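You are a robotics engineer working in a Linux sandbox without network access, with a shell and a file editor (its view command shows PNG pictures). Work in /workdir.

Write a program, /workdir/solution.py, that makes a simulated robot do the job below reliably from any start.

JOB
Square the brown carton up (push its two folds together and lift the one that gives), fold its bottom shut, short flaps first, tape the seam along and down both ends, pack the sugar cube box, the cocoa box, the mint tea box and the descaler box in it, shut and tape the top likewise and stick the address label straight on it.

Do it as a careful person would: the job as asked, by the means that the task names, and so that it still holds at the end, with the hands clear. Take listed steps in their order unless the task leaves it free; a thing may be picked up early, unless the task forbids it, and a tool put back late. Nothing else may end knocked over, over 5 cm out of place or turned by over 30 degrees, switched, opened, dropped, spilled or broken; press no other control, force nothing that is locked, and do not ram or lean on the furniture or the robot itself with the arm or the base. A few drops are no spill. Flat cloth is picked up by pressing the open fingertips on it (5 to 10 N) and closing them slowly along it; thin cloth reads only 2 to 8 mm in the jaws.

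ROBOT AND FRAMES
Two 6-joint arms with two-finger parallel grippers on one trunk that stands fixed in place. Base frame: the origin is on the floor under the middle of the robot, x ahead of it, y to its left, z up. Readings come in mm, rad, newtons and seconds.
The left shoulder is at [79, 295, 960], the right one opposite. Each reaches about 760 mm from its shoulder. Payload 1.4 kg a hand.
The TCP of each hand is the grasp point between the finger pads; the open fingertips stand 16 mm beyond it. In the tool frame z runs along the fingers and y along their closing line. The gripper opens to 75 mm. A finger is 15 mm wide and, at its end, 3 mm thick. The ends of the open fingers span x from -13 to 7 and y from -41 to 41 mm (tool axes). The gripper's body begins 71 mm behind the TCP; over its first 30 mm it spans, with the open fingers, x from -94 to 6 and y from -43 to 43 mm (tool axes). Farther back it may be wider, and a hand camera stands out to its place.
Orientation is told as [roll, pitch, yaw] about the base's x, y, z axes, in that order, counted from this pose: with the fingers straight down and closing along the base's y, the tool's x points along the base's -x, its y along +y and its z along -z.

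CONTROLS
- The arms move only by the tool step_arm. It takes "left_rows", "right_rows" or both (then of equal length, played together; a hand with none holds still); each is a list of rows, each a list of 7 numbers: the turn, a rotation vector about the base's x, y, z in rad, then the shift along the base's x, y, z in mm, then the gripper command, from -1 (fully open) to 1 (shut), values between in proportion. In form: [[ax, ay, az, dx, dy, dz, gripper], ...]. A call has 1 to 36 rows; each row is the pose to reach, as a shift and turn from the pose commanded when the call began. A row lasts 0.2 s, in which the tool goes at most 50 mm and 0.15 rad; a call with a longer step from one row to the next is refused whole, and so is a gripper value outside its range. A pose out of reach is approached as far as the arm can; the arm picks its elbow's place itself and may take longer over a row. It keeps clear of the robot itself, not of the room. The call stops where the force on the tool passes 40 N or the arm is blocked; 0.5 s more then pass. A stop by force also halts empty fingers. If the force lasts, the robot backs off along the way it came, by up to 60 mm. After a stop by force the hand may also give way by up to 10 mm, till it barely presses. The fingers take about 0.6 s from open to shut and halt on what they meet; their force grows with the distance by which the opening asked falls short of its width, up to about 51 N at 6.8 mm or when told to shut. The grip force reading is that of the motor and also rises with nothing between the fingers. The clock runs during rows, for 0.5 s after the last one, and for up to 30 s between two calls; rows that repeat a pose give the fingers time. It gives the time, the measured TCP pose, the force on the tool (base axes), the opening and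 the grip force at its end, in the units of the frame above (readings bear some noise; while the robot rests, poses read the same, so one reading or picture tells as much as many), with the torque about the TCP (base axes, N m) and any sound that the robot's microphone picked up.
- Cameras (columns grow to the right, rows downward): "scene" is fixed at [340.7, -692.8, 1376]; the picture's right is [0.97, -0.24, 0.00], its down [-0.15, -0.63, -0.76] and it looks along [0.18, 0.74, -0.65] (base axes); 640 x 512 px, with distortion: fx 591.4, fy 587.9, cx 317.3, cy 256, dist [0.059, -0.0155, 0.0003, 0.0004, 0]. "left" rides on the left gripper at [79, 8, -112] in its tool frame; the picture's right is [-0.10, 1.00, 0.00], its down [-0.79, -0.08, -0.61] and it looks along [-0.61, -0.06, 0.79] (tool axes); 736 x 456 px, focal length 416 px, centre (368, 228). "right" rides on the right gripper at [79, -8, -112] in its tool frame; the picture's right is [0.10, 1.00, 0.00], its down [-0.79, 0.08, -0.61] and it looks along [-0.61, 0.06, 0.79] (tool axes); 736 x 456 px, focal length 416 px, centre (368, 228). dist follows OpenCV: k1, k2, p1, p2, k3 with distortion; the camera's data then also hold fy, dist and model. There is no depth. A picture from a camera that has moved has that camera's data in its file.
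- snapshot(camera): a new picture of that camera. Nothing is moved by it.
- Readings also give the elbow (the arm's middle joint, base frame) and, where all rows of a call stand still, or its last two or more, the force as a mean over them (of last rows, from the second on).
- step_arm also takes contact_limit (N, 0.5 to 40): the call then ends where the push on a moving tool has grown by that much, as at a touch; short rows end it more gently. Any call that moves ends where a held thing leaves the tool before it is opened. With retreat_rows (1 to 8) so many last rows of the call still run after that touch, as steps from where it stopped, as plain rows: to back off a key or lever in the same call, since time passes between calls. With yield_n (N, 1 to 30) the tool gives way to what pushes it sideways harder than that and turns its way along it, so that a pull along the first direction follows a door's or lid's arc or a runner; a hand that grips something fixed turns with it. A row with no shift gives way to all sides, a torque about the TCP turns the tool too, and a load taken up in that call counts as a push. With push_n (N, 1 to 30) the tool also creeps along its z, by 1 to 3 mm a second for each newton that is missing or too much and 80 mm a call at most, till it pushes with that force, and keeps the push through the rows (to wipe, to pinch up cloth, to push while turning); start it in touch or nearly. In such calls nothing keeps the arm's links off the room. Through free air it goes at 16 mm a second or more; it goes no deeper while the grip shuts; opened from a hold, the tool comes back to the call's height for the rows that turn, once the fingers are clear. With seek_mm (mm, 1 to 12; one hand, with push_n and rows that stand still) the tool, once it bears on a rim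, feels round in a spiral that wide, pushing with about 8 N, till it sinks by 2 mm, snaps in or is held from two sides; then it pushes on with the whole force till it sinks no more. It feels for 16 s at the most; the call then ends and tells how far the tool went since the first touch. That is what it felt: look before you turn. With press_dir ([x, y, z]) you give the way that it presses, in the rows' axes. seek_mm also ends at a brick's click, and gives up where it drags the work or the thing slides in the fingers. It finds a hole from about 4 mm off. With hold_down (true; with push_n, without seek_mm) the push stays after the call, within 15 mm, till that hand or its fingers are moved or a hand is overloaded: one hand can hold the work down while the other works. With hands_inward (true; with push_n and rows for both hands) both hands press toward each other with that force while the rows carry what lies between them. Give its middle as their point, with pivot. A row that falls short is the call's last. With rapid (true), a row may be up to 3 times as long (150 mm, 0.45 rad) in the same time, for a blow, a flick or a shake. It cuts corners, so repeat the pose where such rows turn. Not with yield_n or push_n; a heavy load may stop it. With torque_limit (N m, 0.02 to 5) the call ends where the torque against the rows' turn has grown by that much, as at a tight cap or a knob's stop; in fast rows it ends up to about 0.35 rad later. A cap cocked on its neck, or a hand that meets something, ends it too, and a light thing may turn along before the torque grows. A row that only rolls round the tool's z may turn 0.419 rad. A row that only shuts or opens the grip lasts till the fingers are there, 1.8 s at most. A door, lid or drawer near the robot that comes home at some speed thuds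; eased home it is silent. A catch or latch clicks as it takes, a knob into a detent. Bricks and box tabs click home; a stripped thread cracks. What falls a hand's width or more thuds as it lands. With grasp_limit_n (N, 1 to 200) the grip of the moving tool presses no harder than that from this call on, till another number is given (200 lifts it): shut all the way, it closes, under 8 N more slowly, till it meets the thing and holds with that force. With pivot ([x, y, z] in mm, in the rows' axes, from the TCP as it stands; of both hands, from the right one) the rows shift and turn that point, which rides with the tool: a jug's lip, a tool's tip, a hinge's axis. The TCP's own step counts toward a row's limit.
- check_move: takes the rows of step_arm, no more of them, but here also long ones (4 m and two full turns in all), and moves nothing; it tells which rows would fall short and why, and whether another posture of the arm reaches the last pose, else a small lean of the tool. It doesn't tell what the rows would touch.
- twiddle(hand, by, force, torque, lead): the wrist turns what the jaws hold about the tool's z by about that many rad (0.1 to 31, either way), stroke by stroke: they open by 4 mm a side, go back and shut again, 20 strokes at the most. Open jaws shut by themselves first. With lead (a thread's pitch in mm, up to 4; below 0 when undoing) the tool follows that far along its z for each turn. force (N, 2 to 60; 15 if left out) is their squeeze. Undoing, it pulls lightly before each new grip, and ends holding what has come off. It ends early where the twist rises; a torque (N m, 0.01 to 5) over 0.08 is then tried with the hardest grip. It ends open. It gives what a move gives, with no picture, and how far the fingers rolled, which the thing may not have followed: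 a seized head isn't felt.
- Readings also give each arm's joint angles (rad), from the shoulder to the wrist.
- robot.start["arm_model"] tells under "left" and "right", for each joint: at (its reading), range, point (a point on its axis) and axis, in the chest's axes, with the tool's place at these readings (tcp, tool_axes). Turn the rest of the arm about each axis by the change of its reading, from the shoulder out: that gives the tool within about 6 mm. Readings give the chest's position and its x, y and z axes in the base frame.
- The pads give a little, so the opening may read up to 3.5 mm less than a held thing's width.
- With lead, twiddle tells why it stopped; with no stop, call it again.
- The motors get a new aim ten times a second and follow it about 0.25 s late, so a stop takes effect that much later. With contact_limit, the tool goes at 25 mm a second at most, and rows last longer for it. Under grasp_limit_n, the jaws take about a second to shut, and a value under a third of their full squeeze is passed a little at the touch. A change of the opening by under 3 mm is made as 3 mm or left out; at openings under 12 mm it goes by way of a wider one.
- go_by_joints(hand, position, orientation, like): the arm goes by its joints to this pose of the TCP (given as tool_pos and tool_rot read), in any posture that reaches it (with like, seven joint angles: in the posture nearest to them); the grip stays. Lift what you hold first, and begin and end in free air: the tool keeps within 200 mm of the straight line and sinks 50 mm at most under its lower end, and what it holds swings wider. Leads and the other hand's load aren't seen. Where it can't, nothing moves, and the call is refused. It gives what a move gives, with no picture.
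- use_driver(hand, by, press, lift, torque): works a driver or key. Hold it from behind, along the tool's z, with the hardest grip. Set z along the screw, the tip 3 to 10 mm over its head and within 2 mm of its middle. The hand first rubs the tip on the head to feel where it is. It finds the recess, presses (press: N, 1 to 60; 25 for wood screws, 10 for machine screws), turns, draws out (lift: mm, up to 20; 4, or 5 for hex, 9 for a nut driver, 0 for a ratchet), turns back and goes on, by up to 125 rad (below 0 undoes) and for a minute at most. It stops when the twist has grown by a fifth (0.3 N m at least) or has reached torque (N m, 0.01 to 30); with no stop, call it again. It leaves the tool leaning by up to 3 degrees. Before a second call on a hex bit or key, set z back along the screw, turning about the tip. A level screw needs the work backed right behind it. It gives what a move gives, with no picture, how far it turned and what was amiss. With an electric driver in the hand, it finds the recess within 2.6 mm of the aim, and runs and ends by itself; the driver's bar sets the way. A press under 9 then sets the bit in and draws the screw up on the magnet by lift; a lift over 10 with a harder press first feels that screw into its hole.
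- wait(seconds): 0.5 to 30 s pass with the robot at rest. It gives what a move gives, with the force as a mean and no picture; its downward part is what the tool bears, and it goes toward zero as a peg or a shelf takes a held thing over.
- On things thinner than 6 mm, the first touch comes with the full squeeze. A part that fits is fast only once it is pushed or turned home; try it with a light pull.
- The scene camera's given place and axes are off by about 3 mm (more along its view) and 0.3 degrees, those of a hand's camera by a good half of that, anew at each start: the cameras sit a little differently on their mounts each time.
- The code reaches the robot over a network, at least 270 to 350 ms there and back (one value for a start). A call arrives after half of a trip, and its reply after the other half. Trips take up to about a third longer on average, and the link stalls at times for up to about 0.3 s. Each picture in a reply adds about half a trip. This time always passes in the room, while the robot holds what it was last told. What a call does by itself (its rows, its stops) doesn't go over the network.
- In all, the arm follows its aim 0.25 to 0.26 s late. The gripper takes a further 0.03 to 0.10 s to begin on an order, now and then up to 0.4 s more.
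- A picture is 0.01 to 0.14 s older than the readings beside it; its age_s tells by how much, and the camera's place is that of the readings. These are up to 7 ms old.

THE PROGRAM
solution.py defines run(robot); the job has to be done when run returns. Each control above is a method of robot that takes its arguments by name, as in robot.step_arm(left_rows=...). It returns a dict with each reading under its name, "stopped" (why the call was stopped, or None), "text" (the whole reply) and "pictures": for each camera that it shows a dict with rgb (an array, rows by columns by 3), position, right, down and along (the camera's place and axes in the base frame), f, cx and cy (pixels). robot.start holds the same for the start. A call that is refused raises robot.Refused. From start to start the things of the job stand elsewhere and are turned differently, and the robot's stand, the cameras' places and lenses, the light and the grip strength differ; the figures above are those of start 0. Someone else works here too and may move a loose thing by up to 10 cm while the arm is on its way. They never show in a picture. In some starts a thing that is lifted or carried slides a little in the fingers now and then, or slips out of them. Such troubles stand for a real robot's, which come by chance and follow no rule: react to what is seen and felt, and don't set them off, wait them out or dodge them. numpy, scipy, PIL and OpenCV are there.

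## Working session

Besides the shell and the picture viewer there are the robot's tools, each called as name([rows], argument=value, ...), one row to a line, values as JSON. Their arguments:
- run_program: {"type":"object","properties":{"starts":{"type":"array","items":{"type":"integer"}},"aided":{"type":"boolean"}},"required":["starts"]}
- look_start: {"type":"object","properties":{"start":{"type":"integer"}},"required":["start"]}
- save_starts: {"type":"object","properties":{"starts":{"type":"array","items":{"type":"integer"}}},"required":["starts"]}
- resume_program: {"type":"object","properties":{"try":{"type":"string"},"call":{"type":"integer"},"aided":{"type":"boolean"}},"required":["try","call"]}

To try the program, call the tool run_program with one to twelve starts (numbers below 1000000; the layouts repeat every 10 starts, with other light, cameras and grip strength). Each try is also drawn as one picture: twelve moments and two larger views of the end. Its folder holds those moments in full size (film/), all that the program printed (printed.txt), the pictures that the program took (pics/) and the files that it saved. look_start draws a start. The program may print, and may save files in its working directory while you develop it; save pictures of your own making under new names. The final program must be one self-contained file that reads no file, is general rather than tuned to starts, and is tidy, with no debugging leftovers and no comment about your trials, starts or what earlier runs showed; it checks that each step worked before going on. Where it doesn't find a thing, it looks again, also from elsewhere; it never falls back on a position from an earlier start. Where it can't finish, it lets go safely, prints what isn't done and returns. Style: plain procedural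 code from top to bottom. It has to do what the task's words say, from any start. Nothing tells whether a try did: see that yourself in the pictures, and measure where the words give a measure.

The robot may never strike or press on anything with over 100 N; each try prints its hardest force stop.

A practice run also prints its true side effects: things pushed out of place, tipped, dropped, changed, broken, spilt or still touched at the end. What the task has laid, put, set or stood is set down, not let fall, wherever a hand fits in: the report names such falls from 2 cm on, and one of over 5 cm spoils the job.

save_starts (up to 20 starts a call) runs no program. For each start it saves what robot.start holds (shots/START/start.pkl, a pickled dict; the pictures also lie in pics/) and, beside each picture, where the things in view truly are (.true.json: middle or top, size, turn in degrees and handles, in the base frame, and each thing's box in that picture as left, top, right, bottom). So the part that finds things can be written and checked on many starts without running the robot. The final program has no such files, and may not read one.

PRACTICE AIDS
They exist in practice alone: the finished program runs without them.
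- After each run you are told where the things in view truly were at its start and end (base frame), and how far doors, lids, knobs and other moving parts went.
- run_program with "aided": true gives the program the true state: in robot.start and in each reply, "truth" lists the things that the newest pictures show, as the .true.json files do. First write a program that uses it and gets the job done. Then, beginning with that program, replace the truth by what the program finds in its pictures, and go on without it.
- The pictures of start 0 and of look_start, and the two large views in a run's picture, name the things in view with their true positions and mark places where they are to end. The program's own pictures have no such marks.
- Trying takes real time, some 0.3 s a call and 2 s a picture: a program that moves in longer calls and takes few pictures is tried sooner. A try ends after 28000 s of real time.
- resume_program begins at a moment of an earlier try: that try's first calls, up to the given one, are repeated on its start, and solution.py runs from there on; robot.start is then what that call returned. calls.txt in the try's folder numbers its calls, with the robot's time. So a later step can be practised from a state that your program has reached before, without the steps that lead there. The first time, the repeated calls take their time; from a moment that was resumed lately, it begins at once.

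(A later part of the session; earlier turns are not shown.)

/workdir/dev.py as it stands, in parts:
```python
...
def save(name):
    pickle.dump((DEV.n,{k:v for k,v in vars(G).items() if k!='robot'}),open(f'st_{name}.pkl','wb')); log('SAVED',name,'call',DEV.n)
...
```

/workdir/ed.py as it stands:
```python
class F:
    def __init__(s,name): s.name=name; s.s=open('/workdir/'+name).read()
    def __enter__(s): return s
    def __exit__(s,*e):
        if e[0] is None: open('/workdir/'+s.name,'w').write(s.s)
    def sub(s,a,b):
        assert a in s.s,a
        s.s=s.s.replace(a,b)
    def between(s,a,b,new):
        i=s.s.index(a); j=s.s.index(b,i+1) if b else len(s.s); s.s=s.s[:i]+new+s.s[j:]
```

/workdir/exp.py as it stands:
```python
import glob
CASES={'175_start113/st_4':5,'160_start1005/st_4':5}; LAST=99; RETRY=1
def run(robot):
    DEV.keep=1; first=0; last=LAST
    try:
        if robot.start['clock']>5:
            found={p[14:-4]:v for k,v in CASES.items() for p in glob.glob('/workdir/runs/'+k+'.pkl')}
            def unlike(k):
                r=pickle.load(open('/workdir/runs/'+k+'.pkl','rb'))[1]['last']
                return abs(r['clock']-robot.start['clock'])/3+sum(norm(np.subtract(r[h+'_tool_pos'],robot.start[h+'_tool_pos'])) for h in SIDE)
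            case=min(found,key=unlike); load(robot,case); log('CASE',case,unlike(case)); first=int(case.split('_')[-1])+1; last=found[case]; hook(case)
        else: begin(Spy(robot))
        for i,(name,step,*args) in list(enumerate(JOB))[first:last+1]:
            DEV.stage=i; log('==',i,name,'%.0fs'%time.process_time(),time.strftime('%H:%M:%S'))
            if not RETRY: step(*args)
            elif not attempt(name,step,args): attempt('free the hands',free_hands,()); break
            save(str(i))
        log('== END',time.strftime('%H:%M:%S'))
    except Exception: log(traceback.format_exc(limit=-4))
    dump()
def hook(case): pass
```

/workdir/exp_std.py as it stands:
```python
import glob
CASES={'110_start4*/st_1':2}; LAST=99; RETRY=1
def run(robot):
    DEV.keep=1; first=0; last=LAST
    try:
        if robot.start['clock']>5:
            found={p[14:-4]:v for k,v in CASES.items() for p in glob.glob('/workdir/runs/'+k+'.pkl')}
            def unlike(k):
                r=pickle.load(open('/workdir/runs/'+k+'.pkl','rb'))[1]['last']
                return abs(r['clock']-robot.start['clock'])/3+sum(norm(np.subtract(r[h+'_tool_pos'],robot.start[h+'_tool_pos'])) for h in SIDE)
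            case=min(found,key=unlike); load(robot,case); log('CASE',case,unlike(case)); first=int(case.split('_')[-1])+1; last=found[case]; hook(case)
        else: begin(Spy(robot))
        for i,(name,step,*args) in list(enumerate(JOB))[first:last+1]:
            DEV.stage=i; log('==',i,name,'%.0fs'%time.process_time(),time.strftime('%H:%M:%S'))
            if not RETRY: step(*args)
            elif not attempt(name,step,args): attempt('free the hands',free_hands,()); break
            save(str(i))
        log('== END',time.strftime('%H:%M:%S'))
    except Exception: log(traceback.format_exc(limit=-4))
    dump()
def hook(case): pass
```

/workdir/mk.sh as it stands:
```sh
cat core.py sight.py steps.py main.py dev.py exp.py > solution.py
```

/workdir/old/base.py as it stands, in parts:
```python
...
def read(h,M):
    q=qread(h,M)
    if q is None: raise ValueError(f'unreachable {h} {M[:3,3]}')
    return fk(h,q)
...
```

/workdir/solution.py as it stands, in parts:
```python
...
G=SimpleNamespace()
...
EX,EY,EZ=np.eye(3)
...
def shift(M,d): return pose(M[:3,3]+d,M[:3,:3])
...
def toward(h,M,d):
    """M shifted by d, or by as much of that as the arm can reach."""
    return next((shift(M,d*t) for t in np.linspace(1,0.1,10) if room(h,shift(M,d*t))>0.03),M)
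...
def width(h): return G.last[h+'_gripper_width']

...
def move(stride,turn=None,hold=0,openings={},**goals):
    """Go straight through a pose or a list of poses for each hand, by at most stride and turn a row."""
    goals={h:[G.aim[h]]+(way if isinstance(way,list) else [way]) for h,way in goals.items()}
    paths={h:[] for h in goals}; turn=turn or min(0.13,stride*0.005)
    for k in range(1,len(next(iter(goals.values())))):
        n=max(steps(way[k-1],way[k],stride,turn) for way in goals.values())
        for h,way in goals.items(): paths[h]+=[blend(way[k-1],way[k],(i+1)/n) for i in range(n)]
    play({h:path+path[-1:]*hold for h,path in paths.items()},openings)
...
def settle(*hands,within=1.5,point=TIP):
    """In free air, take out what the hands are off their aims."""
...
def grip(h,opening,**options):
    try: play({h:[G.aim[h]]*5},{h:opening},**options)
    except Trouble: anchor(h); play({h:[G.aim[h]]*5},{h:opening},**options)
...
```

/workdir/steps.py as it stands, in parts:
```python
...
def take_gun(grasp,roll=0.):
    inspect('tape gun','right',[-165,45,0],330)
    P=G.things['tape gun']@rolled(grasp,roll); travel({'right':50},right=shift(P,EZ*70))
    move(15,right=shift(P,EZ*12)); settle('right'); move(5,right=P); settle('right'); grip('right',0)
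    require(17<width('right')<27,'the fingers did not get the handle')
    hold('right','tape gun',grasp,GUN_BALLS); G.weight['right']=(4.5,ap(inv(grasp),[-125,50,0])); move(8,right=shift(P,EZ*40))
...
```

```bash
cd /workdir && sed -n 36,51p steps.py && sed -n 290,330p core.py && grep -v "fold_lean\|best of" runs/175_start118/dbg.txt | sed -n '/== 9 /,/== 10 /p' | cut -c1-170 | head -120
```

```text
    """Note what may become of the carton in this step."""
    G.outcomes=list(states)
def hold(h,name,grasp,balls):
    """Note that a hand has a thing, with this pose in the thing's frame."""
    G.held[h]=SimpleNamespace(name=name,grasp=grasp,source=G.things.pop(name)); G.load[h]=np.c_[ap(inv(grasp),balls[:,:3]),balls[:,3]]; G.sought=None
def release(h):
    G.held[h]=None; G.load[h]=np.zeros((0,4)); G.weight[h]=(0,None)
def lay(h,place):
    """Set down on the table what a hand holds."""
    name=G.held[h].name; P=place@G.held[h].grasp
    travel(**{h:shift(P,EZ*45)}); move(12,**{h:shift(P,EZ*20)}); settle(h); move(5,**{h:shift(P,EZ*3)})
    release(h); G.things[name]=place; move(4,hold=2,**{h:P}); grip(h,min(75,width(h)+28),grasp_limit_n=200); move(15,**{h:toward(h,P,EZ*70)})
def review(*states):
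    """Get the hands out of the way and see what has become of the carton."""
    before,G.carton=G.carton,states[0]; park(); G.carton=before; see_carton(*states)

        i,j=new[-1 if 1 in new[-1] else 0]; known[i,j]=known[j,i]=True; cost[i,j]=cost[j,i]=cost[i,j]+toll(nodes[i],nodes[j])
    log('  route',h,len(way)-2,known.sum()//2,'lack %.0f'%(7*max(toll(nodes[i],nodes[j]) for i,j in zip(way,way[1:]))**.5),worst_lack(h,nodes[way],w,things,given,ends))
    require(max(toll(nodes[i],nodes[j]) for i,j in zip(way,way[1:]))<13,f'the {h} arm has no free way'); return nodes[way]
def travel(openings={},**goals):
    """Take each hand in turn to its pose, round all that is in the way."""
    for h,M in goals.items():
        require(room(h,M)>0,f'a pose is out of reach of the {h} arm')
        if h in G.adrift: anchor(h)
        opening=openings.get(h,G.opening[h]); way=route(h,M,max(width(h),opening)); path=[]
        for a,b in zip(way,way[1:]):
            leg=[posed(h,a),posed(h,b)]
            while max(steps(A,B,42,0.13) for A,B in zip(leg,leg[1:]))>1:
                leg=[posed(h,q) for q in np.linspace(a,b,len(leg)+1+len(leg)//6)]
            path+=leg[1:]+leg[-1:]
        half=len(path)//2; path+=path[-1:]*max(0,4-half)
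        play({h:path},{h:[G.opening[h]]*half+[opening]*(len(path)-half)})
def park(*hands): travel(**{h:posed(h,G.park[h]) for h in hands or SIDE if abs(G.q[h]-G.park[h]).max()>0.01})
== 9 tape the seam 71s 18:11:15
#231 t=657 R [ 363.6 -398.   959.6] e=[ 0.2 -0.3 -1.9] F=[-2.8 -0.6 -2.8] w=74.8; 
  locate tape gun ['right'] [-0.6 -0.5  0. ] seen 0.96 agree 0.88 fill 0.95 doubt 0.2
  SEE tape gun [ 589. -342.  779.] 43 err [ 1.2 -0.2  0. ] 0.5
#233 t=662 R [ 427.6 -449.5  840.2] e=[-1.4 -0.4 -1.8] F=[ 0.6 -0.3  1.7] w=49.8; 
#234 t=664 R [ 427.4 -450.   781.8] e=[-1.6 -0.8 -2.2] F=[0.1 0.3 1.6] w=49.8; 
#235 t=665 R [ 427.2 -448.5  781.7] e=[-2.   0.7 -2.3] F=[-4.4  1.9  0. ] w=49.8; 
#236 t=666 R [ 428.  -449.5  782.5] e=[-1.1 -0.2 -1.5] F=[-0.7  0.4 -0.7] w=49.8; 
#237 t=668 R [ 430.6 -450.4  782.7] e=[ 1.6 -1.2 -1.3] F=[ 1.8  0.2 -1.6] w=49.8; 
#238 t=669 R [ 430.  -448.8  773.7] e=[1.  0.4 1.7] F=[ 0.9 -0.4  0.7] w=49.8; 
#239 t=670 R [ 429.5 -448.5  772.3] e=[0.5 0.6 0.3] F=[-0.5  0.   1.1] w=49.8; 
#240 t=672 R [ 429.9 -449.7  772.7] e=[ 0.9 -0.5  0.7] F=[-1.9  0.6  2.1] w=21.8; 
#241 t=674 R [ 425.2 -447.9  809.3] e=[-4.   1.4 -2.7] F=[-0.6  0.  -7.7] w=21.8; 
  route right 2 12 lack 0 
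#242 t=683 R [ 622. -179. 1176.] e=[-2.8  0.5  4. ] F=[-0.7  0.3 -1.9] w=21.8; 
#243 t=684 R [ 622. -179. 1176.] e=[-2.8  0.5  4. ] F=[ 0.9 -0.4 -2.1] w=21.8; 
  route left 1 4 lack 0 
#244 t=690 L [ 440.9  -61.  1012. ] e=[ 1.8 -0.1 -0.3] F=[-6.6  7.  -5. ] w=75.0; 
  gun aside -60 score -11.1
TROUBLE the tape gun has slid in the fingers [('tape', 1238), ('run_gun', 1204), ('sight_gun', 1175)]
#246 t=692 L [ 441.5  -58.4 1012.6] e=[0.6 2.7 0.6] F=[ 0.3 -0.6  0.6] w=75.0; R [ 622.7 -179.4 1174. ] e=[ 0.4 -0.5 -0.1] F=[12.2 -1.9  0. ] w=21.8; 
#247 t=694 L [ 422.6  -46.2 1046.3] e=[ 0.9  1.6 -4.2] F=[-3.   4.3 -5.1] w=75.0; 
#248 t=696 R [ 621.2 -179.5 1218.2] e=[-1.  -0.6 -0.9] F=[-2.2  0.9 -4.8] w=21.8; 
  route right 2 31 lack 0 
#249 t=705 R [ 466.3 -436.   856.4] e=[39.7 13.1 39.3] F=[ 0.8 -0.2 -2.7] w=21.8; 
#250 t=707 R [ 447.9 -438.7  834.8] e=[20.4 11.3 17.6] F=[2.4 0.2 0.7] w=21.8; 
#251 t=708 R [ 443.8 -441.6  810.5] e=[16.2  8.4 18.3] F=[0.4 0.  2.4] w=21.8; 
#252 t=710 R [ 437.5 -441.5  796.3] e=[9.  8.4 4.2] F=[-1.3  1.1  0.9] w=21.8; 
#253 t=711 R [ 436.8 -442.3  793.7] e=[8.3 7.6 1.6] F=[-1.2  1.5  1.3] w=21.8; 
#254 t=712 R [ 435.8 -441.8  793.3] e=[7.3 8.2 1.1] F=[-1.1  2.1  0.9] w=21.8; 
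#255 t=714 R [ 435.8 -443.5  783. ] e=[7.2 6.3 7.9] F=[-0.7  0.8  5. ] w=21.8; 
#256 t=715 R [ 435.5 -444.1  782. ] e=[6.8 5.7 9.9] F=[-1.8  2.3 10.9] w=21.8; 
#257 t=717 R [ 423.3 -448.7  766. ] e=[-6.3  0.6 -5.9] F=[0.6 0.1 6.1] w=49.8; 
#258 t=719 R [ 410.7 -450.5  825.4] e=[-20.   -1.4 -16.3] F=[ 0.3  0.9 -2. ] w=49.8; 
#259 t=724 L [ 237.9  528.9 1006.4] e=[-2.7 -1.3  0.4] F=[2.3 0.7 0.9] w=75.0; 
#260 t=728 R [ 220.8 -531.9 1000.1] e=[-14.6   1.4 -12.9] F=[ 2.2 -2.1  0.4] w=49.8; 
  carton ['scene'] [0. 0.] [-0.   0.1 -0.6 -0.  -0.6 -4.2] seen 0.92 agree 0.97 doubt 0.3 cover 48002
  carton ['scene'] [0.2 0.3] [-0.   0.1] seen 0.96 agree 0.89 doubt 0.3 cover 47738
  carton ['scene'] [0. 0.] [-0.   0.1 -0.6 -0.  -0.6 -4.2] seen 0.92 agree 0.97 doubt 0.3 cover 48002
  SEE carton [478. -88. 877.] 146 sk 88 [41 99 42 91  0  0  0  0]
  locate descaler box ['scene'] [-0. -0.  0.] seen 1.00 agree 1.00 fill 0.98 doubt 0.8
  SEE descaler box [419. 367. 765.] -14 err [ 4.8 -1.2  0. ] 0.3
  locate cocoa box ['scene'] [0. 0. 0.] seen 0.83 agree 1.00 fill 0.86 doubt 0.8
  SEE cocoa box [293. 348. 770.] 13 err [ 4.3 -3.9  0. ] -0.3
  locate mint tea box ['scene'] [-0.1 -0.1 -0. ] seen 1.00 agree 1.00 fill 0.97 doubt 0.8
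  SEE mint tea box [464. 236. 770.] 12 err [ 3.1 -2.7  0. ] -0.5
  locate label ['scene'] [ 0. -0. -0.] seen 1.00 agree 1.00 fill 0.98 doubt 0.5
  SEE label [558. 249. 825.] 3 err [ 3.9 -1.5  0. ] 0.3
  locate sugar cube box ['scene'] [-0.   0.1 -0. ] seen 1.00 agree 1.00 fill 0.98 doubt 0.6
  SEE sugar cube box [330. 262. 768.] -11 err [ 4.5 -0.6  0. ] 0.2
#263 t=735 R [ 352.4 -404.   948. ] e=[-12.1  -6.4 -13.8] F=[-4.8  1.8 -1.9] w=74.8; 
  locate tape gun ['right'] [ 9.   8.8 -0. ] seen 0.85 agree 0.88 fill 0.95 doubt 0.2
  SEE tape gun [ 599. -336.  779.] 42 err [ 0.4 -1.1  0. ] 0.5
#265 t=740 R [ 421.5 -446.   828.1] e=[-17.   -6.5 -13.5] F=[-1.4  1.4  1.1] w=49.8; 
#266 t=742 R [ 416.7 -443.9  767.2] e=[-22.   -4.3 -16.5] F=[ 3.7 -0.9  0.7] w=49.8; 
#267 t=743 R [ 426.9 -440.8  769.8] e=[-11.1  -1.  -14. ] F=[ 0.3 -1.2 -1.8] w=49.8; 
#268 t=744 R [ 441.9 -442.5  786.3] e=[ 5.  -2.5  2.3] F=[ 0.8 -0.1 -2.1] w=49.8; 
#269 t=746 R [ 438.6 -439.2  787.1] e=[1.5 0.9 3.1] F=[ 1.8 -1.5 -0.9] w=49.8; 
#270 t=747 R [ 440.7 -441.1  779.2] e=[ 3.8 -1.2  7.2] F=[ 0.  -0.2  1.7] w=49.8; 
#271 t=748 R [ 436.1 -439.   771. ] e=[-1.2  1.1 -1. ] F=[-1.7  0.2  1.7] w=49.8; 
#272 t=750 R [ 438.6 -439.4  771.8] e=[ 1.5  0.7 -0.2] F=[-3.8  1.3  0.6] w=49.8; 
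#273 t=751 R [ 438.4 -439.7  771.7] e=[ 1.3  0.3 -0.3] F=[ 3.  -1.9 -0.6] w=49.8; 
#274 t=753 R [ 438.1 -439.6  771.2] e=[ 1.   0.4 -0.8] F=[ 3.5 -2.4 -0.2] w=21.8; 
#275 t=755 R [ 433.6 -437.4  809.8] e=[-3.8  2.8 -2.2] F=[-4.2  2.1 -6.1] w=21.8; 
  route right 2 14 lack 0 
#276 t=764 R [ 622.  -175.8 1173.8] e=[-2.5  3.6  1.8] F=[-3.7 -0.9 -3. ] w=21.8; 
#277 t=765 R [ 622.5 -175.8 1172.7] e=[-2.   3.6  0.7] F=[-1.1  0.1 -2.8] w=21.8; 
  route left 1 4 lack 0 
#278 t=771 L [ 437.   -59.8 1014.9] e=[-2.2  1.1  2.5] F=[-4.9  3.7 -3.2] w=75.0; 
  gun aside -60 score -7.4
TROUBLE the tape gun has slid in the fingers [('tape', 1238), ('run_gun', 1204), ('sight_gun', 1175)]
#280 t=772 L [ 435.6  -59.1 1012.6] e=[-1.5  0.7 -2.3] F=[ 4.  -4.7  2.1] w=75.0; R [ 623.3 -174.3 1173.2] e=[0.6 1.5 2. ] F=[ 4.7 -0.4 -2.4] w=21.8; 
#281 t=774 L [ 418.1  -45.1 1048.9] e=[ 0.4  1.5 -4.4] F=[-2.6  2.5 -3.9] w=75.0; 
#282 t=776 R [ 621.3 -174.7 1216.4] e=[-1.4  1.1  0. ] F=[-8.4 -0.3 -9.1] w=21.8; 
  route right 2 29 lack 0 
#283 t=786 R [ 474.8 -427.6  855.1] e=[40.2 12.3 38. ] F=[ 1.3 -1.  -1.5] w=21.8; 
#284 t=787 R [ 457.1 -430.   834.3] e=[21.4 10.6 17.1] F=[1.9 1.  0.2] w=21.8; 
#285 t=789 R [ 453.9 -433.   811.3] e=[18.   7.7 19.1] F=[ 1.5 -1.1  2.7] w=21.8; 
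#286 t=790 R [ 447.4 -434.8  796. ] e=[10.9  5.9  3.8] F=[1.7 1.  1.7] w=21.8; 
#287 t=791 R [ 443.7 -434.4  792.5] e=[7.  6.2 0.3] F=[0.1 0.  0.5] w=21.8; 
#288 t=792 R [ 441.5 -435.   792.1] e=[4.7 5.6 0. ] F=[-1.9  2.5 -0.2] w=21.8; 
#289 t=794 R [ 441.3 -435.3  785.1] e=[ 4.5  5.2 10. ] F=[ 1.1 -0.2  6.2] w=21.8; 
#290 t=796 R [ 441.3 -435.6  785. ] e=[ 4.5  4.9 12.9] F=[ 1.7  0.1 12.3] w=21.8; 
#291 t=798 R [ 426.1 -440.1  766.2] e=[-11.8  -0.1  -5.7] F=[ 3.2 -0.8  6. ] w=49.8; 
#292 t=800 R [ 410.3 -440.2  823. ] e=[-28.8  -0.2 -18.6] F=[ 2.5 -0.9 -2.2] w=49.8; 
#293 t=803 R [ 213.8 -526.8  999.5] e=[-21.7   6.8 -13.6] F=[ 1.  -0.8  0.1] w=49.8; 
#294 t=809 L [ 240.8  532.3 1008.2] e=[0.2 2.2 2.3] F=[2.9 1.9 2.4] w=75.0; 
  carton ['scene'] [0.1 0. ] [-0.   0.1 -0.3  0.1 -0.6  0.9] seen 0.92 agree 0.96 doubt 0.3 cover 48011
  carton ['scene'] [0.2 0.2] [-0.1  0.1] seen 0.96 agree 0.88 doubt 0.3 cover 47758
  carton ['scene'] [0.1 0. ] [-0.   0.1 -0.3  0.1 -0.6  0.9] seen 0.92 agree 0.96 doubt 0.3 cover 48011
  SEE carton [478. -88. 877.] 146 sk 88 [ 41 100  42  90   0   0   0   0]
  locate descaler box ['scene'] [-0. -0. -0.] seen 1.00 agree 1.00 fill 0.98 doubt 0.8
  SEE descaler box [419. 367. 765.] -14 err [ 4.8 -1.2  0. ] 0.2
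  locate cocoa box ['scene'] [-0.1  0.  -0. ] seen 0.84 agree 1.00 fill 0.86 doubt 0.8
  SEE cocoa box [293. 348. 770.] 13 err [ 4.2 -3.9  0. ] -0.4
  locate mint tea box ['scene'] [0.1 0.1 0. ] seen 1.00 agree 1.00 fill 0.96 doubt 0.9
  SEE mint tea box [464. 236. 770.] 13 err [ 3.1 -2.6  0. ] -0.5
  locate label ['scene'] [0. 0. 0.] seen 1.00 agree 1.00 fill 0.98 doubt 0.5
  SEE label [558. 249. 825.] 3 err [ 3.9 -1.5  0. ] 0.3
  locate sugar cube box ['scene'] [-0.  -0.1 -0. ] seen 1.00 agree 1.00 fill 0.98 doubt 0.6
  SEE sugar cube box [330. 261. 768.] -11 err [ 4.5 -0.7  0. ] 0.2
#297 t=816 R [ 350.4 -395.1  949.6] e=[-22.5  -4.3 -12.3] F=[-3.7 -0.3 -1.3] w=74.8; 
  locate tape gun ['right'] [ 3.8  7.6 -0. ] seen 0.74 agree 0.87 fill 0.94 doubt 0.3
  SEE tape gun [ 606. -334.  779.] 40 err [2.  0.1 0. ] 0.9
#299 t=821 R [ 412.9 -432.1  824.9] e=[-27.8  -1.  -16.8] F=[-0.7  0.5  1.9] w=49.8; 
#300 t=823 R [ 422.6 -435.2  813.3] e=[-17.3  -4.2  29.5] F=[-0.4  0.6  2.4] w=49.8; ['stops so far: 1, the hardest at 40 N', 'stopped in row 4 (right hand): the force on
TROUBLE a move was cut short (stopped in row 4 (right hand): the force on the tool passed its limit at 40 N (the readings are from after the stop); the commanded pose is 
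#301 t=824 R [ 423.3 -435.5  813.5] e=[ 0.8 -0.2  0.2] F=[-1.8  0.9  1. ] w=49.8; ['stops so far: 1, the hardest at 40 N']
#302 t=825 R [ 424.2 -434.3  814.4] e=[0.9 1.2 0.9] F=[-5.3  1.7  0.4] w=49.8; ['stops so far: 1, the hardest at 40 N']
#303 t=827 R [ 425.  -433.   855.8] e=[-0.9  1.5 -2.6] F=[-3.9  1.3 -2.5] w=49.8; ['stops so far: 1, the hardest at 40 N']
#304 t=831 R [ 233.3 -532.5 1012.9] e=[-0.6  0.6  0.4] F=[ 2.  -1.8 -0.2] w=49.8; ['stops so far: 1, the hardest at 40 N']
  carton ['scene'] [-0.2  0.1] [ 0.2 -0.2  1.2 -0.4 -0.6 -0.8] seen 0.92 agree 0.93 doubt 0.3 cover 47969
  carton ['scene'] [0.  0.4] [ 0.1 -0.1] seen 0.96 agree 0.85 doubt 0.3 cover 47682
  carton ['scene'] [-0.1  0.1] [ 0.1 -0.1  0.9 -0.3 -1.1 -1.2] seen 0.92 agree 0.93 doubt 0.3 cover 47969
  SEE carton [478. -88. 877.] 146 sk 87 [42 98 42 90  0  0  0  0]
  locate descaler box ['scene'] [-0. -0. -0.] seen 1.00 agree 1.00 fill 0.99 doubt 0.8
  SEE descaler box [419. 367. 765.] -14 err [ 4.7 -1.2  0. ] 0.2
  locate cocoa box ['scene'] [0.  0.1 0. ] seen 0.84 agree 1.00 fill 0.86 doubt 0.8
  SEE cocoa box [293. 348. 770.] 13 err [ 4.3 -3.8  0. ] -0.3
  locate mint tea box ['scene'] [ 0.1 -0.  -0. ] seen 0.99 agree 1.00 fill 0.97 doubt 0.8
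```

```bash
cd /workdir && ls runs/175_start118/pics | sed -n 1,200p | tr '\n' ' ' | cut -c1-2500; cat pv.py
```

```text
000_left.json 000_left.png 000_right.json 000_right.png 000_scene.json 000_scene.png 001_scene.json 001_scene.png 005_scene.json 005_scene.png 006_right.json 006_right.png 010_right.json 010_right.png 013_right.json 013_right.png 015_right.json 015_right.png 019_right.json 019_right.png 022_right.json 022_right.png 024_right.json 024_right.png 027_right.json 027_right.png 029_right.json 029_right.png 032_right.json 032_right.png 034_right.json 034_right.png 037_right.json 037_right.png 039_right.json 039_right.png 042_left.json 042_left.png 046_left.json 046_left.png 049_left.json 049_left.png 051_left.json 051_left.png 054_left.json 054_left.png 056_left.json 056_left.png 059_left.json 059_left.png 061_left.json 061_left.png 064_left.json 064_left.png 066_left.json 066_left.png 069_left.json 069_left.png 071_left.json 071_left.png 074_left.json 074_left.png 076_scene.json 076_scene.png 077_scene.json 077_scene.png 078_scene.json 078_scene.png 082_scene.json 082_scene.png 095_scene.json 095_scene.png 099_scene.json 099_scene.png 131_scene.json 131_scene.png 135_scene.json 135_scene.png 150_scene.json 150_scene.png 151_scene.json 151_scene.png 153_left.json 153_left.png 155_left.json 155_left.png 157_left.json 157_left.png 159_left.json 159_left.png 163_scene.json 163_scene.png 174_scene.json 174_scene.png 177_scene.json 177_scene.png 190_scene.json 190_scene.png 193_scene.json 193_scene.png 206_scene.json 206_scene.png 209_scene.json 209_scene.png 219_scene.json 219_scene.png 221_scene.json 221_scene.png 236_scene.json 236_scene.png 238_scene.json 238_scene.png 248_scene.json 248_scene.png 250_right.json 250_right.png 269_right.json 269_right.png 282_left.json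 282_left.png 299_scene.json 299_scene.png 300_scene.json 300_scene.png 302_right.json 302_right.png 318_left.json 318_left.png 334_scene.json 334_scene.png 335_scene.json 335_scene.png 337_right.json 337_right.png 344_scene.json 344_scene.png 345_scene.json 345_scene.png 347_right.json 347_right.png 362_right.json 362_right.png 373_left.json 373_left.png 375_scene.json 375_scene.png 386_scene.json 386_scene.png 442_scene.json 442_scene.png 443_scene.json 443_scene.png 446_scene.json 446_scene.png 456_scene.json 456_scene.png 459_scene.json 459_scene.png 473_scene.json 473_scene.png 476_scene.json 476_scene.png 485_scene.json 485_scene.png 487_scene.json 487_scene.png 502_scene.json 502_scene.png 505_scene.json 505_scene.png 516_scene.json 516_scene.png 518_left.json 518_left.png 524_scene.json 524_sc
import sys,glob
from PIL import Image,ImageDraw
import numpy as np
run=sys.argv[1]; lo,hi=int(sys.argv[2]),int(sys.argv[3]); cams=sys.argv[4].split(',') if len(sys.argv)>4 else ['scene']; f=float(sys.argv[5]) if len(sys.argv)>5 else 0.6
fs=[p for p in sorted(glob.glob(f'runs/{run}/pics/*.png')) if lo<=int(p.split('/')[-1].split('_')[0])<=hi and p[:-4].split('_')[-1] in cams]
ims=[]
for p in fs:
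    i=Image.open(p).convert('RGB'); a=(255*(np.array(i)/255.)**0.7).astype('u1'); i=Image.fromarray(a).resize((int(i.width*f),int(i.height*f))); ImageDraw.Draw(i).text((3,3),p.split('/')[-1],fill=(255,255,0)); ims.append(i)
w=max(i.width for i in ims); h=max(i.height for i in ims); c=min(len(ims),max(1,1600//w)); W=Image.new('RGB',(w*c,h*((len(ims)+c-1)//c)))
for k,i in enumerate(ims): W.paste(i,(k%c*w,k//c*h))
W.save('tmp/m.png'); print(len(ims))
```

```bash
cd /workdir && python3 - <<'E'
from PIL import Image
import numpy as np
fs=['282_left','318_left','373_left','375_scene']
ims=[Image.open(f'runs/175_start118/pics/{f}.png').convert('RGB') for f in fs]
W=Image.new('RGB',(736*2,456+512))
for k,i in enumerate(ims):
    a=(255*(np.array(i)/255.)**0.7).astype('u1'); W.paste(Image.fromarray(a),(k%2*736,k//2*456))
W.save('tmp/m.png')
E
```

```text
(no output)
```

View /workdir/tmp/m.png

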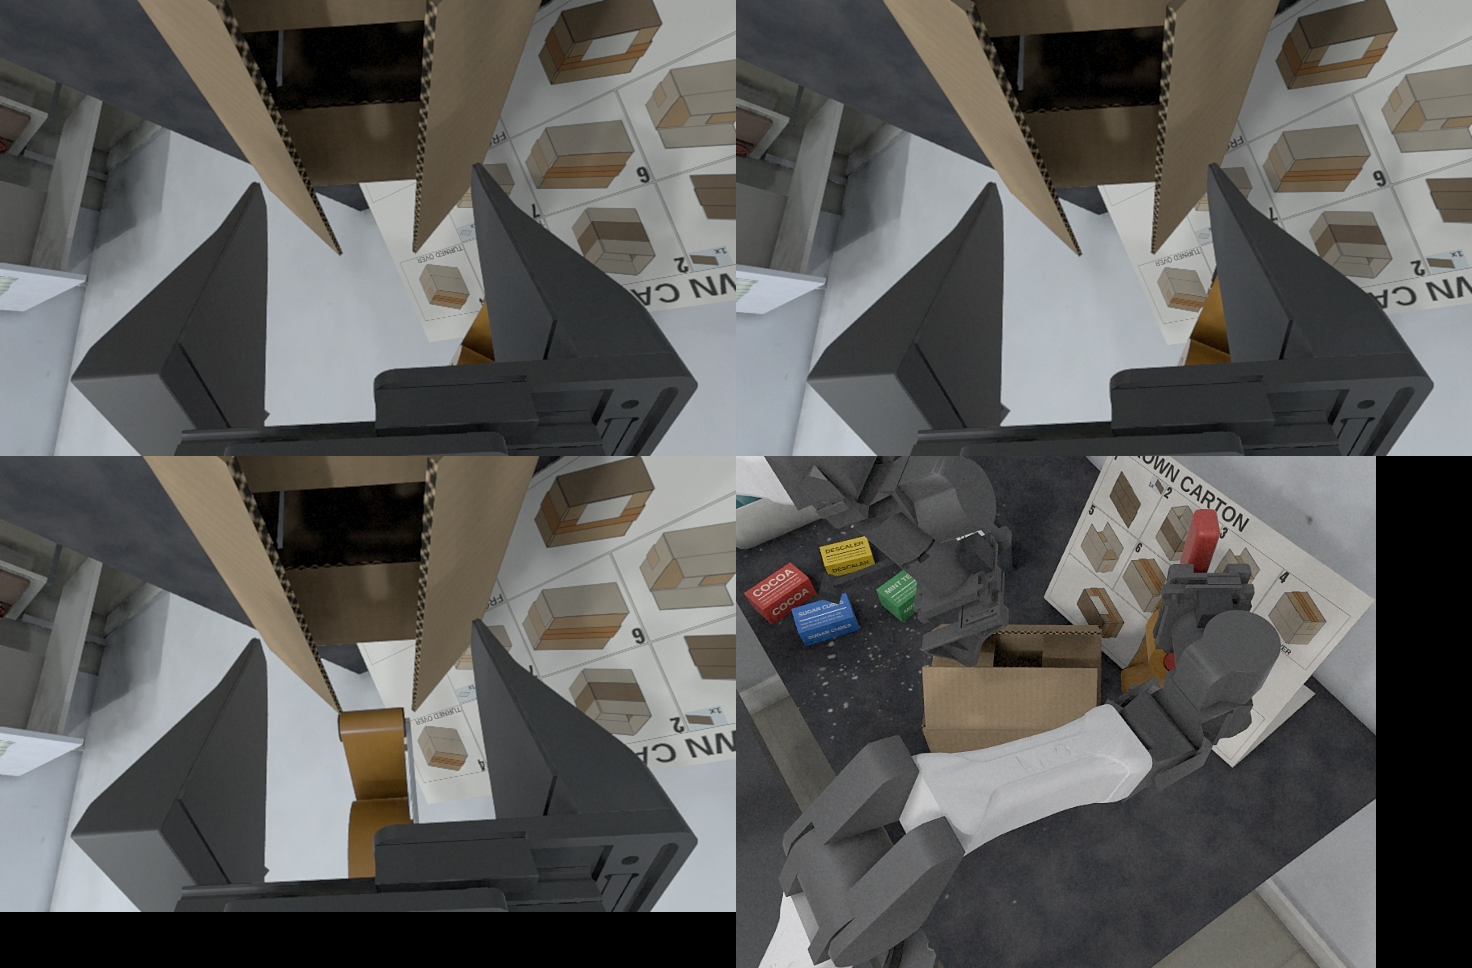

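```bash
cd /workdir && python3 - <<'E'
from ed import F
with F('steps.py') as f:
    f.sub("""grip(h,min(75,width(h)+28),grasp_limit_n=200); move(15,**{h:toward(h,P,EZ*70)})""",
          """grip(h,min(75,width(h)+28),grasp_limit_n=200)
    G.trim[h]=np.zeros(6); move(15,**{h:toward(h,P,EZ*70)})""")
    f.sub("""    move(15,right=shift(P,EZ*12)); settle('right'); move(5,right=P)""","""    settle('right',within=6); move(15,right=shift(P,EZ*12)); settle('right'); move(5,right=P)""")
E
cp exp_std.py exp.py; sh mk.sh; python3 -c "import ast;ast.parse(open('solution.py').read())"
```

```text
(no output)
```

run_program(starts=[120,121,122,123,125,126,127,129,130,131,134,138], aided=true)

```text
start 120: the program ran to its end; ended at 1782 s after 674 calls; force stops 0; side effects: none; picture: runs/180_start120/film.png
truly, at the start (base frame, mm): brown carton middle [504.0, -58.0, 752.0], turned -106.0 degrees; sugar cube box middle [401.0, 209.0, 768.0], turned -18.0 degrees; brown carton inside top [461.0, -46.0, 828.0], turned -106.0 degrees; cocoa box middle [410.0, 299.0, 770.0], turned -9.0 degrees; mint tea box middle [548.0, 166.0, 770.0], turned -7.0 degrees; descaler box middle [545.0, 283.0, 765.0], turned -19.0 degrees; address label middle [659.0, 215.0, 825.0], turned -108.0 degrees; brown carton back bottom flap middle [376.0, -177.0, 761.0], turned to 0.0 degrees (shut 90.0, open 0.0); brown carton front bottom flap middle [418.0, -33.0, 752.0], turned to 0.0 degrees (shut 90.0, open 0.0); brown carton left bottom flap middle [431.0, -6.0, 758.0], turned to 0.0 degrees (shut 90.0, open 0.0); brown carton right bottom flap middle [372.0, -207.0, 754.0], turned to -0.0 degrees (shut 90.0, open 0.0); brown carton back wall middle [462.0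, -202.0, 761.0], turned to 178.0 degrees (shut 90.0, open 0.0); brown carton left wall middle [512.0, -29.0, 758.0], turned to 2.0 degrees (shut 90.0, open 0.0); teal t-shirt middle [488.0, 542.0, 799.0], its own corners (two of the hem, then the upper outer ends) [[495.0, 450.0, 758.0], [470.0, 553.0, 757.0], [612.0, 462.0, 767.0], [428.0, 475.0, 756.0]], the middle of its top edge [519.0, 651.0, 759.0], 12% lying open; brown carton right wall middle [453.0, -231.0, 754.0], turned to 2.0 degrees (shut 90.0, open 0.0); kit crate middle [510.0, 551.0, 792.0], turned 0.0 degrees
truly, at the end (base frame, mm): brown carton middle [551.0, -35.0, 802.0], turned -38.0 degrees; address label middle [482.0, -121.0, 855.0], turned -129.0 degrees; teal t-shirt middle [488.0, 542.0, 799.0], its own corners (two of the hem, then the upper outer ends) [[495.0, 450.0, 758.0], [470.0, 553.0, 757.0], [612.0, 462.0, 767.0], [428.0, 475.0, 756.0]], the middle of its top edge [519.0, 651.0, 759.0], 12% lying open; kit crate middle [510.0, 551.0, 792.0], turned 0.0 degrees; red tape gun middle [510.0, -402.0, 779.0], turned -6.0 degrees
truly, parts that move: brown carton back bottom flap turns from 90 (shut) to 0 (open) degrees: 0 at the start, -1.5 to 90.5 on the way, 90 at the end; brown carton front bottom flap turns from 90 (shut) to 0 (open) degrees: 0 at the start, -1.8 to 90.6 on the way, 90 at the end; brown carton left bottom flap turns from 90 (shut) to 0 (open) degrees: 0 at the start, 0 to 164.1 on the way, 89.7 at the end; brown carton right bottom flap turns from 90 (shut) to 0 (open) degrees: -0 at the start, -0 to 162.3 on the way, 89.7 at the end; brown carton back wall turns from 90 (shut) to 0 (open) degrees: 178 at the start, 45 to 178 on the way, 90.8 at the end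; brown carton left wall turns from 90 (shut) to 0 (open) degrees: 2 at the start, 2 to 135 on the way, 89.2 at the end; brown carton right wall turns from 90 (shut) to 0 (open) degrees: 2 at the start, 2 to 135 on the way, 89.2 at the end; brown carton back top flap turns from 90 (shut) to 0 (open) degrees: 0 at the start, 0 to 90.3 on the way, 90 at the end
Could not fold the short top flaps: a short flap has not stayed down.

start 121: the program ran to its end; ended at 1761 s after 671 calls; force stops 0; side effects: none; picture: runs/180_start121/film.png
truly, at the start (base frame, mm): sugar cube box middle [404.0, 217.0, 768.0], turned -25.0 degrees; brown carton inside top [485.0, 19.0, 828.0], turned -111.0 degrees; cocoa box middle [395.0, 318.0, 770.0], turned 11.0 degrees; mint tea box middle [541.0, 225.0, 770.0], turned 28.0 degrees; descaler box middle [549.0, 333.0, 765.0], turned -4.0 degrees; address label middle [646.0, 282.0, 825.0], turned -89.0 degrees; brown carton back bottom flap middle [390.0, -106.0, 761.0], turned to 0.0 degrees (shut 90.0, open 0.0); brown carton right bottom flap middle [383.0, -135.0, 754.0], turned to -0.0 degrees (shut 90.0, open 0.0); brown carton front bottom flap middle [443.0, 34.0, 752.0], turned to 0.0 degrees (shut 90.0, open 0.0); brown carton left bottom flap middle [458.0, 61.0, 758.0], turned to 0.0 degrees (shut 90.0, open 0.0); brown carton back wall middle [473.0, -137.0, 761.0], turned to 178.0 degrees (shut 90.0, open 0.0); brown carton right wall middle [463.0, -166.0, 754.0], turned to 2.0 degrees (shut 90.0, open 0.0); brown carton left wall middle [537.0, 31.0, 758.0], turned to 2.0 degrees (shut 90.0, open 0.0); brown carton back top flap middle [556.0, -169.0, 761.0], turned to 0.0 degrees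 (shut 90.0, open 0.0); brown carton right top flap middle [542.0, -196.0, 754.0], turned to -0.0 degrees (shut 90.0, open 0.0); brown carton front top flap middle [610.0, -29.0, 752.0], turned to 0.0 degrees (shut 90.0, open 0.0)
truly, at the end (base frame, mm): brown carton middle [565.0, -34.0, 802.0], turned -39.0 degrees; address label middle [501.0, -124.0, 855.0], turned -129.0 degrees; teal t-shirt middle [488.0, 592.0, 799.0], its own corners (two of the hem, then the upper outer ends) [[495.0, 500.0, 758.0], [470.0, 603.0, 757.0], [612.0, 512.0, 767.0], [428.0, 525.0, 756.0]], the middle of its top edge [519.0, 701.0, 759.0], 12% lying open; kit crate middle [510.0, 601.0, 792.0], turned 0.0 degrees; red tape gun middle [489.0, -332.0, 779.0], turned -6.0 degrees
truly, parts that move: brown carton back bottom flap turns from 90 (shut) to 0 (open) degrees: 0 at the start, 0 to 90.6 on the way, 90 at the end; brown carton right bottom flap turns from 90 (shut) to 0 (open) degrees: -0 at the start, -0 to 163.7 on the way, 89.7 at the end; brown carton front bottom flap turns from 90 (shut) to 0 (open) degrees: 0 at the start, -0.3 to 90.6 on the way, 90 at the end; brown carton left bottom flap turns from 90 (shut) to 0 (open) degrees: 0 at the start, 0 to 165.4 on the way, 89.7 at the end; brown carton back wall turns from 90 (shut) to 0 (open) degrees: 178 at the start, 45 to 178 on the way, 90.8 at the end; brown carton right wall turns from 90 (shut) to 0 (open) degrees: 2 at the start, 2 to 135 on the way, 89.2 at the end; brown carton left wall turns from 90 (shut) to 0 (open) degrees: 2 at the start, 2 to 135 on the way, 89.2 at the end; brown carton back top flap turns from 90 (shut) to 0 (open) degrees: 0 at the start, -1.4 to 90.3 on the way, 90 at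 the end

start 122: the program ran to its end; ended at 1734 s after 655 calls; force stops 0; side effects: none; picture: runs/180_start122/film.png
truly, at the start (base frame, mm): brown carton middle [455.0, 44.0, 752.0], turned -90.0 degrees; sugar cube box middle [360.0, 244.0, 768.0], turned 0.0 degrees; brown carton inside top [410.0, 44.0, 828.0], turned -90.0 degrees; cocoa box middle [360.0, 344.0, 770.0], turned 0.0 degrees; mint tea box middle [485.0, 244.0, 770.0], turned 0.0 degrees; descaler box middle [485.0, 344.0, 765.0], turned 0.0 degrees; address label middle [614.0, 269.0, 825.0], turned -90.0 degrees; brown carton front bottom flap middle [366.0, 44.0, 752.0], turned to 0.0 degrees (shut 90.0, open 0.0); brown carton left bottom flap middle [370.0, 74.0, 758.0], turned to 0.0 degrees (shut 90.0, open 0.0); brown carton back bottom flap middle [366.0, -106.0, 761.0], turned to 0.0 degrees (shut 90.0, open 0.0); brown carton right bottom flap middle [370.0, -136.0, 754.0], turned to -0.0 degrees (shut 90.0, open 0.0); brown carton left wall middle [455.0, 74.0, 758.0], turned to 2.0 degrees (shut 90.0, open 0.0); brown carton back wall middle [455.0, -106.0, 761.0], turned to 178.0 degrees (shut 90.0, open 0.0); brown carton right wall middle [455.0, -136.0, 754.0], turned to 2.0 degrees (shut 90.0, open 0.0); brown carton left top flap middle [540.0, 74.0, 758.0], turned to 0.0 degrees (shut 90.0, open 0.0); brown carton front top flap middle [544.0, 44.0, 752.0], turned to 0.0 degrees (shut 90.0, open 0.0)
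truly, at the end (base frame, mm): brown carton middle [571.0, -59.0, 802.0], turned -40.0 degrees; address label middle [498.0, -148.0, 855.0], turned -130.0 degrees; teal t-shirt middle [438.0, 592.0, 799.0], its own corners (two of the hem, then the upper outer ends) [[445.0, 500.0, 758.0], [420.0, 603.0, 757.0], [562.0, 512.0, 767.0], [378.0, 525.0, 756.0]], the middle of its top edge [469.0, 701.0, 759.0], 12% lying open; kit crate middle [460.0, 601.0, 792.0], turned 0.0 degrees; red tape gun middle [478.0, -334.0, 779.0], turned -1.0 degrees
truly, parts that move: brown carton front bottom flap turns from 90 (shut) to 0 (open) degrees: 0 at the start, -0.4 to 90.6 on the way, 90 at the end; brown carton left bottom flap turns from 90 (shut) to 0 (open) degrees: 0 at the start, 0 to 163 on the way, 89.7 at the end; brown carton back bottom flap turns from 90 (shut) to 0 (open) degrees: 0 at the start, 0 to 90.6 on the way, 90 at the end; brown carton right bottom flap turns from 90 (shut) to 0 (open) degrees: -0 at the start, -0 to 165.2 on the way, 89.7 at the end; brown carton left wall turns from 90 (shut) to 0 (open) degrees: 2 at the start, 2 to 135 on the way, 89.2 at the end; brown carton back wall turns from 90 (shut) to 0 (open) degrees: 178 at the start, 45 to 178 on the way, 90.8 at the end; brown carton right wall turns from 90 (shut) to 0 (open) degrees: 2 at the start, 2 to 135 on the way, 89.2 at the end; brown carton left top flap turns from 90 (shut) to 0 (open) degrees: 0 at the start, -120.3 to 132.1 on the way, 89.8 at the end

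start 123: the program ran to its end; ended at 2076 s after 764 calls; force stops 0; side effects: none; picture: runs/180_start123/film.png
truly, at the start (base frame, mm): brown carton middle [481.0, -40.0, 752.0], turned -99.0 degrees; sugar cube box middle [356.0, 161.0, 768.0], turned -14.0 degrees; brown carton inside top [437.0, -33.0, 828.0], turned -99.0 degrees; cocoa box middle [366.0, 269.0, 770.0], turned -18.0 degrees; mint tea box middle [470.0, 143.0, 770.0], turned -1.0 degrees; descaler box middle [480.0, 221.0, 765.0], turned 7.0 degrees; address label middle [599.0, 174.0, 825.0], turned -95.0 degrees; brown carton back bottom flap middle [370.0, -175.0, 761.0], turned to 0.0 degrees (shut 90.0, open 0.0); brown carton front bottom flap middle [393.0, -27.0, 752.0], turned to 0.0 degrees (shut 90.0, open 0.0); brown carton left bottom flap middle [401.0, 3.0, 758.0], turned to 0.0 degrees (shut 90.0, open 0.0); brown carton right bottom flap middle [370.0, -205.0, 754.0], turned to -0.0 degrees (shut 90.0, open 0.0); brown carton back wall middle [458.0, -188.0, 761.0], turned to 178.0 degrees (shut 90.0, open 0.0); brown carton left wall middle [485.0, -10.0, 758.0], turned to 2.0 degrees (shut 90.0, open 0.0); brown carton right wall middle [454.0, -218.0, 754.0], turned to 2.0 degrees (shut 90.0, open 0.0); teal t-shirt middle [438.0, 492.0, 799.0], its own corners (two of the hem, then the upper outer ends) [[445.0, 400.0, 758.0], [420.0, 503.0, 757.0], [561.0, 412.0, 767.0], [378.0, 425.0, 756.0]], the middle of its top edge [469.0, 601.0, 759.0], 12% lying open; label feeder middle [625.0, 171.0, 787.0], turned -95.0 degrees
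truly, at the end (base frame, mm): brown carton middle [530.0, -41.0, 802.0], turned -42.0 degrees; address label middle [457.0, -126.0, 855.0], turned -132.0 degrees; teal t-shirt middle [438.0, 492.0, 799.0], its own corners (two of the hem, then the upper outer ends) [[445.0, 400.0, 758.0], [420.0, 503.0, 757.0], [561.0, 412.0, 767.0], [378.0, 425.0, 756.0]], the middle of its top edge [469.0, 601.0, 759.0], 12% lying open; kit crate middle [460.0, 501.0, 792.0], turned 0.0 degrees
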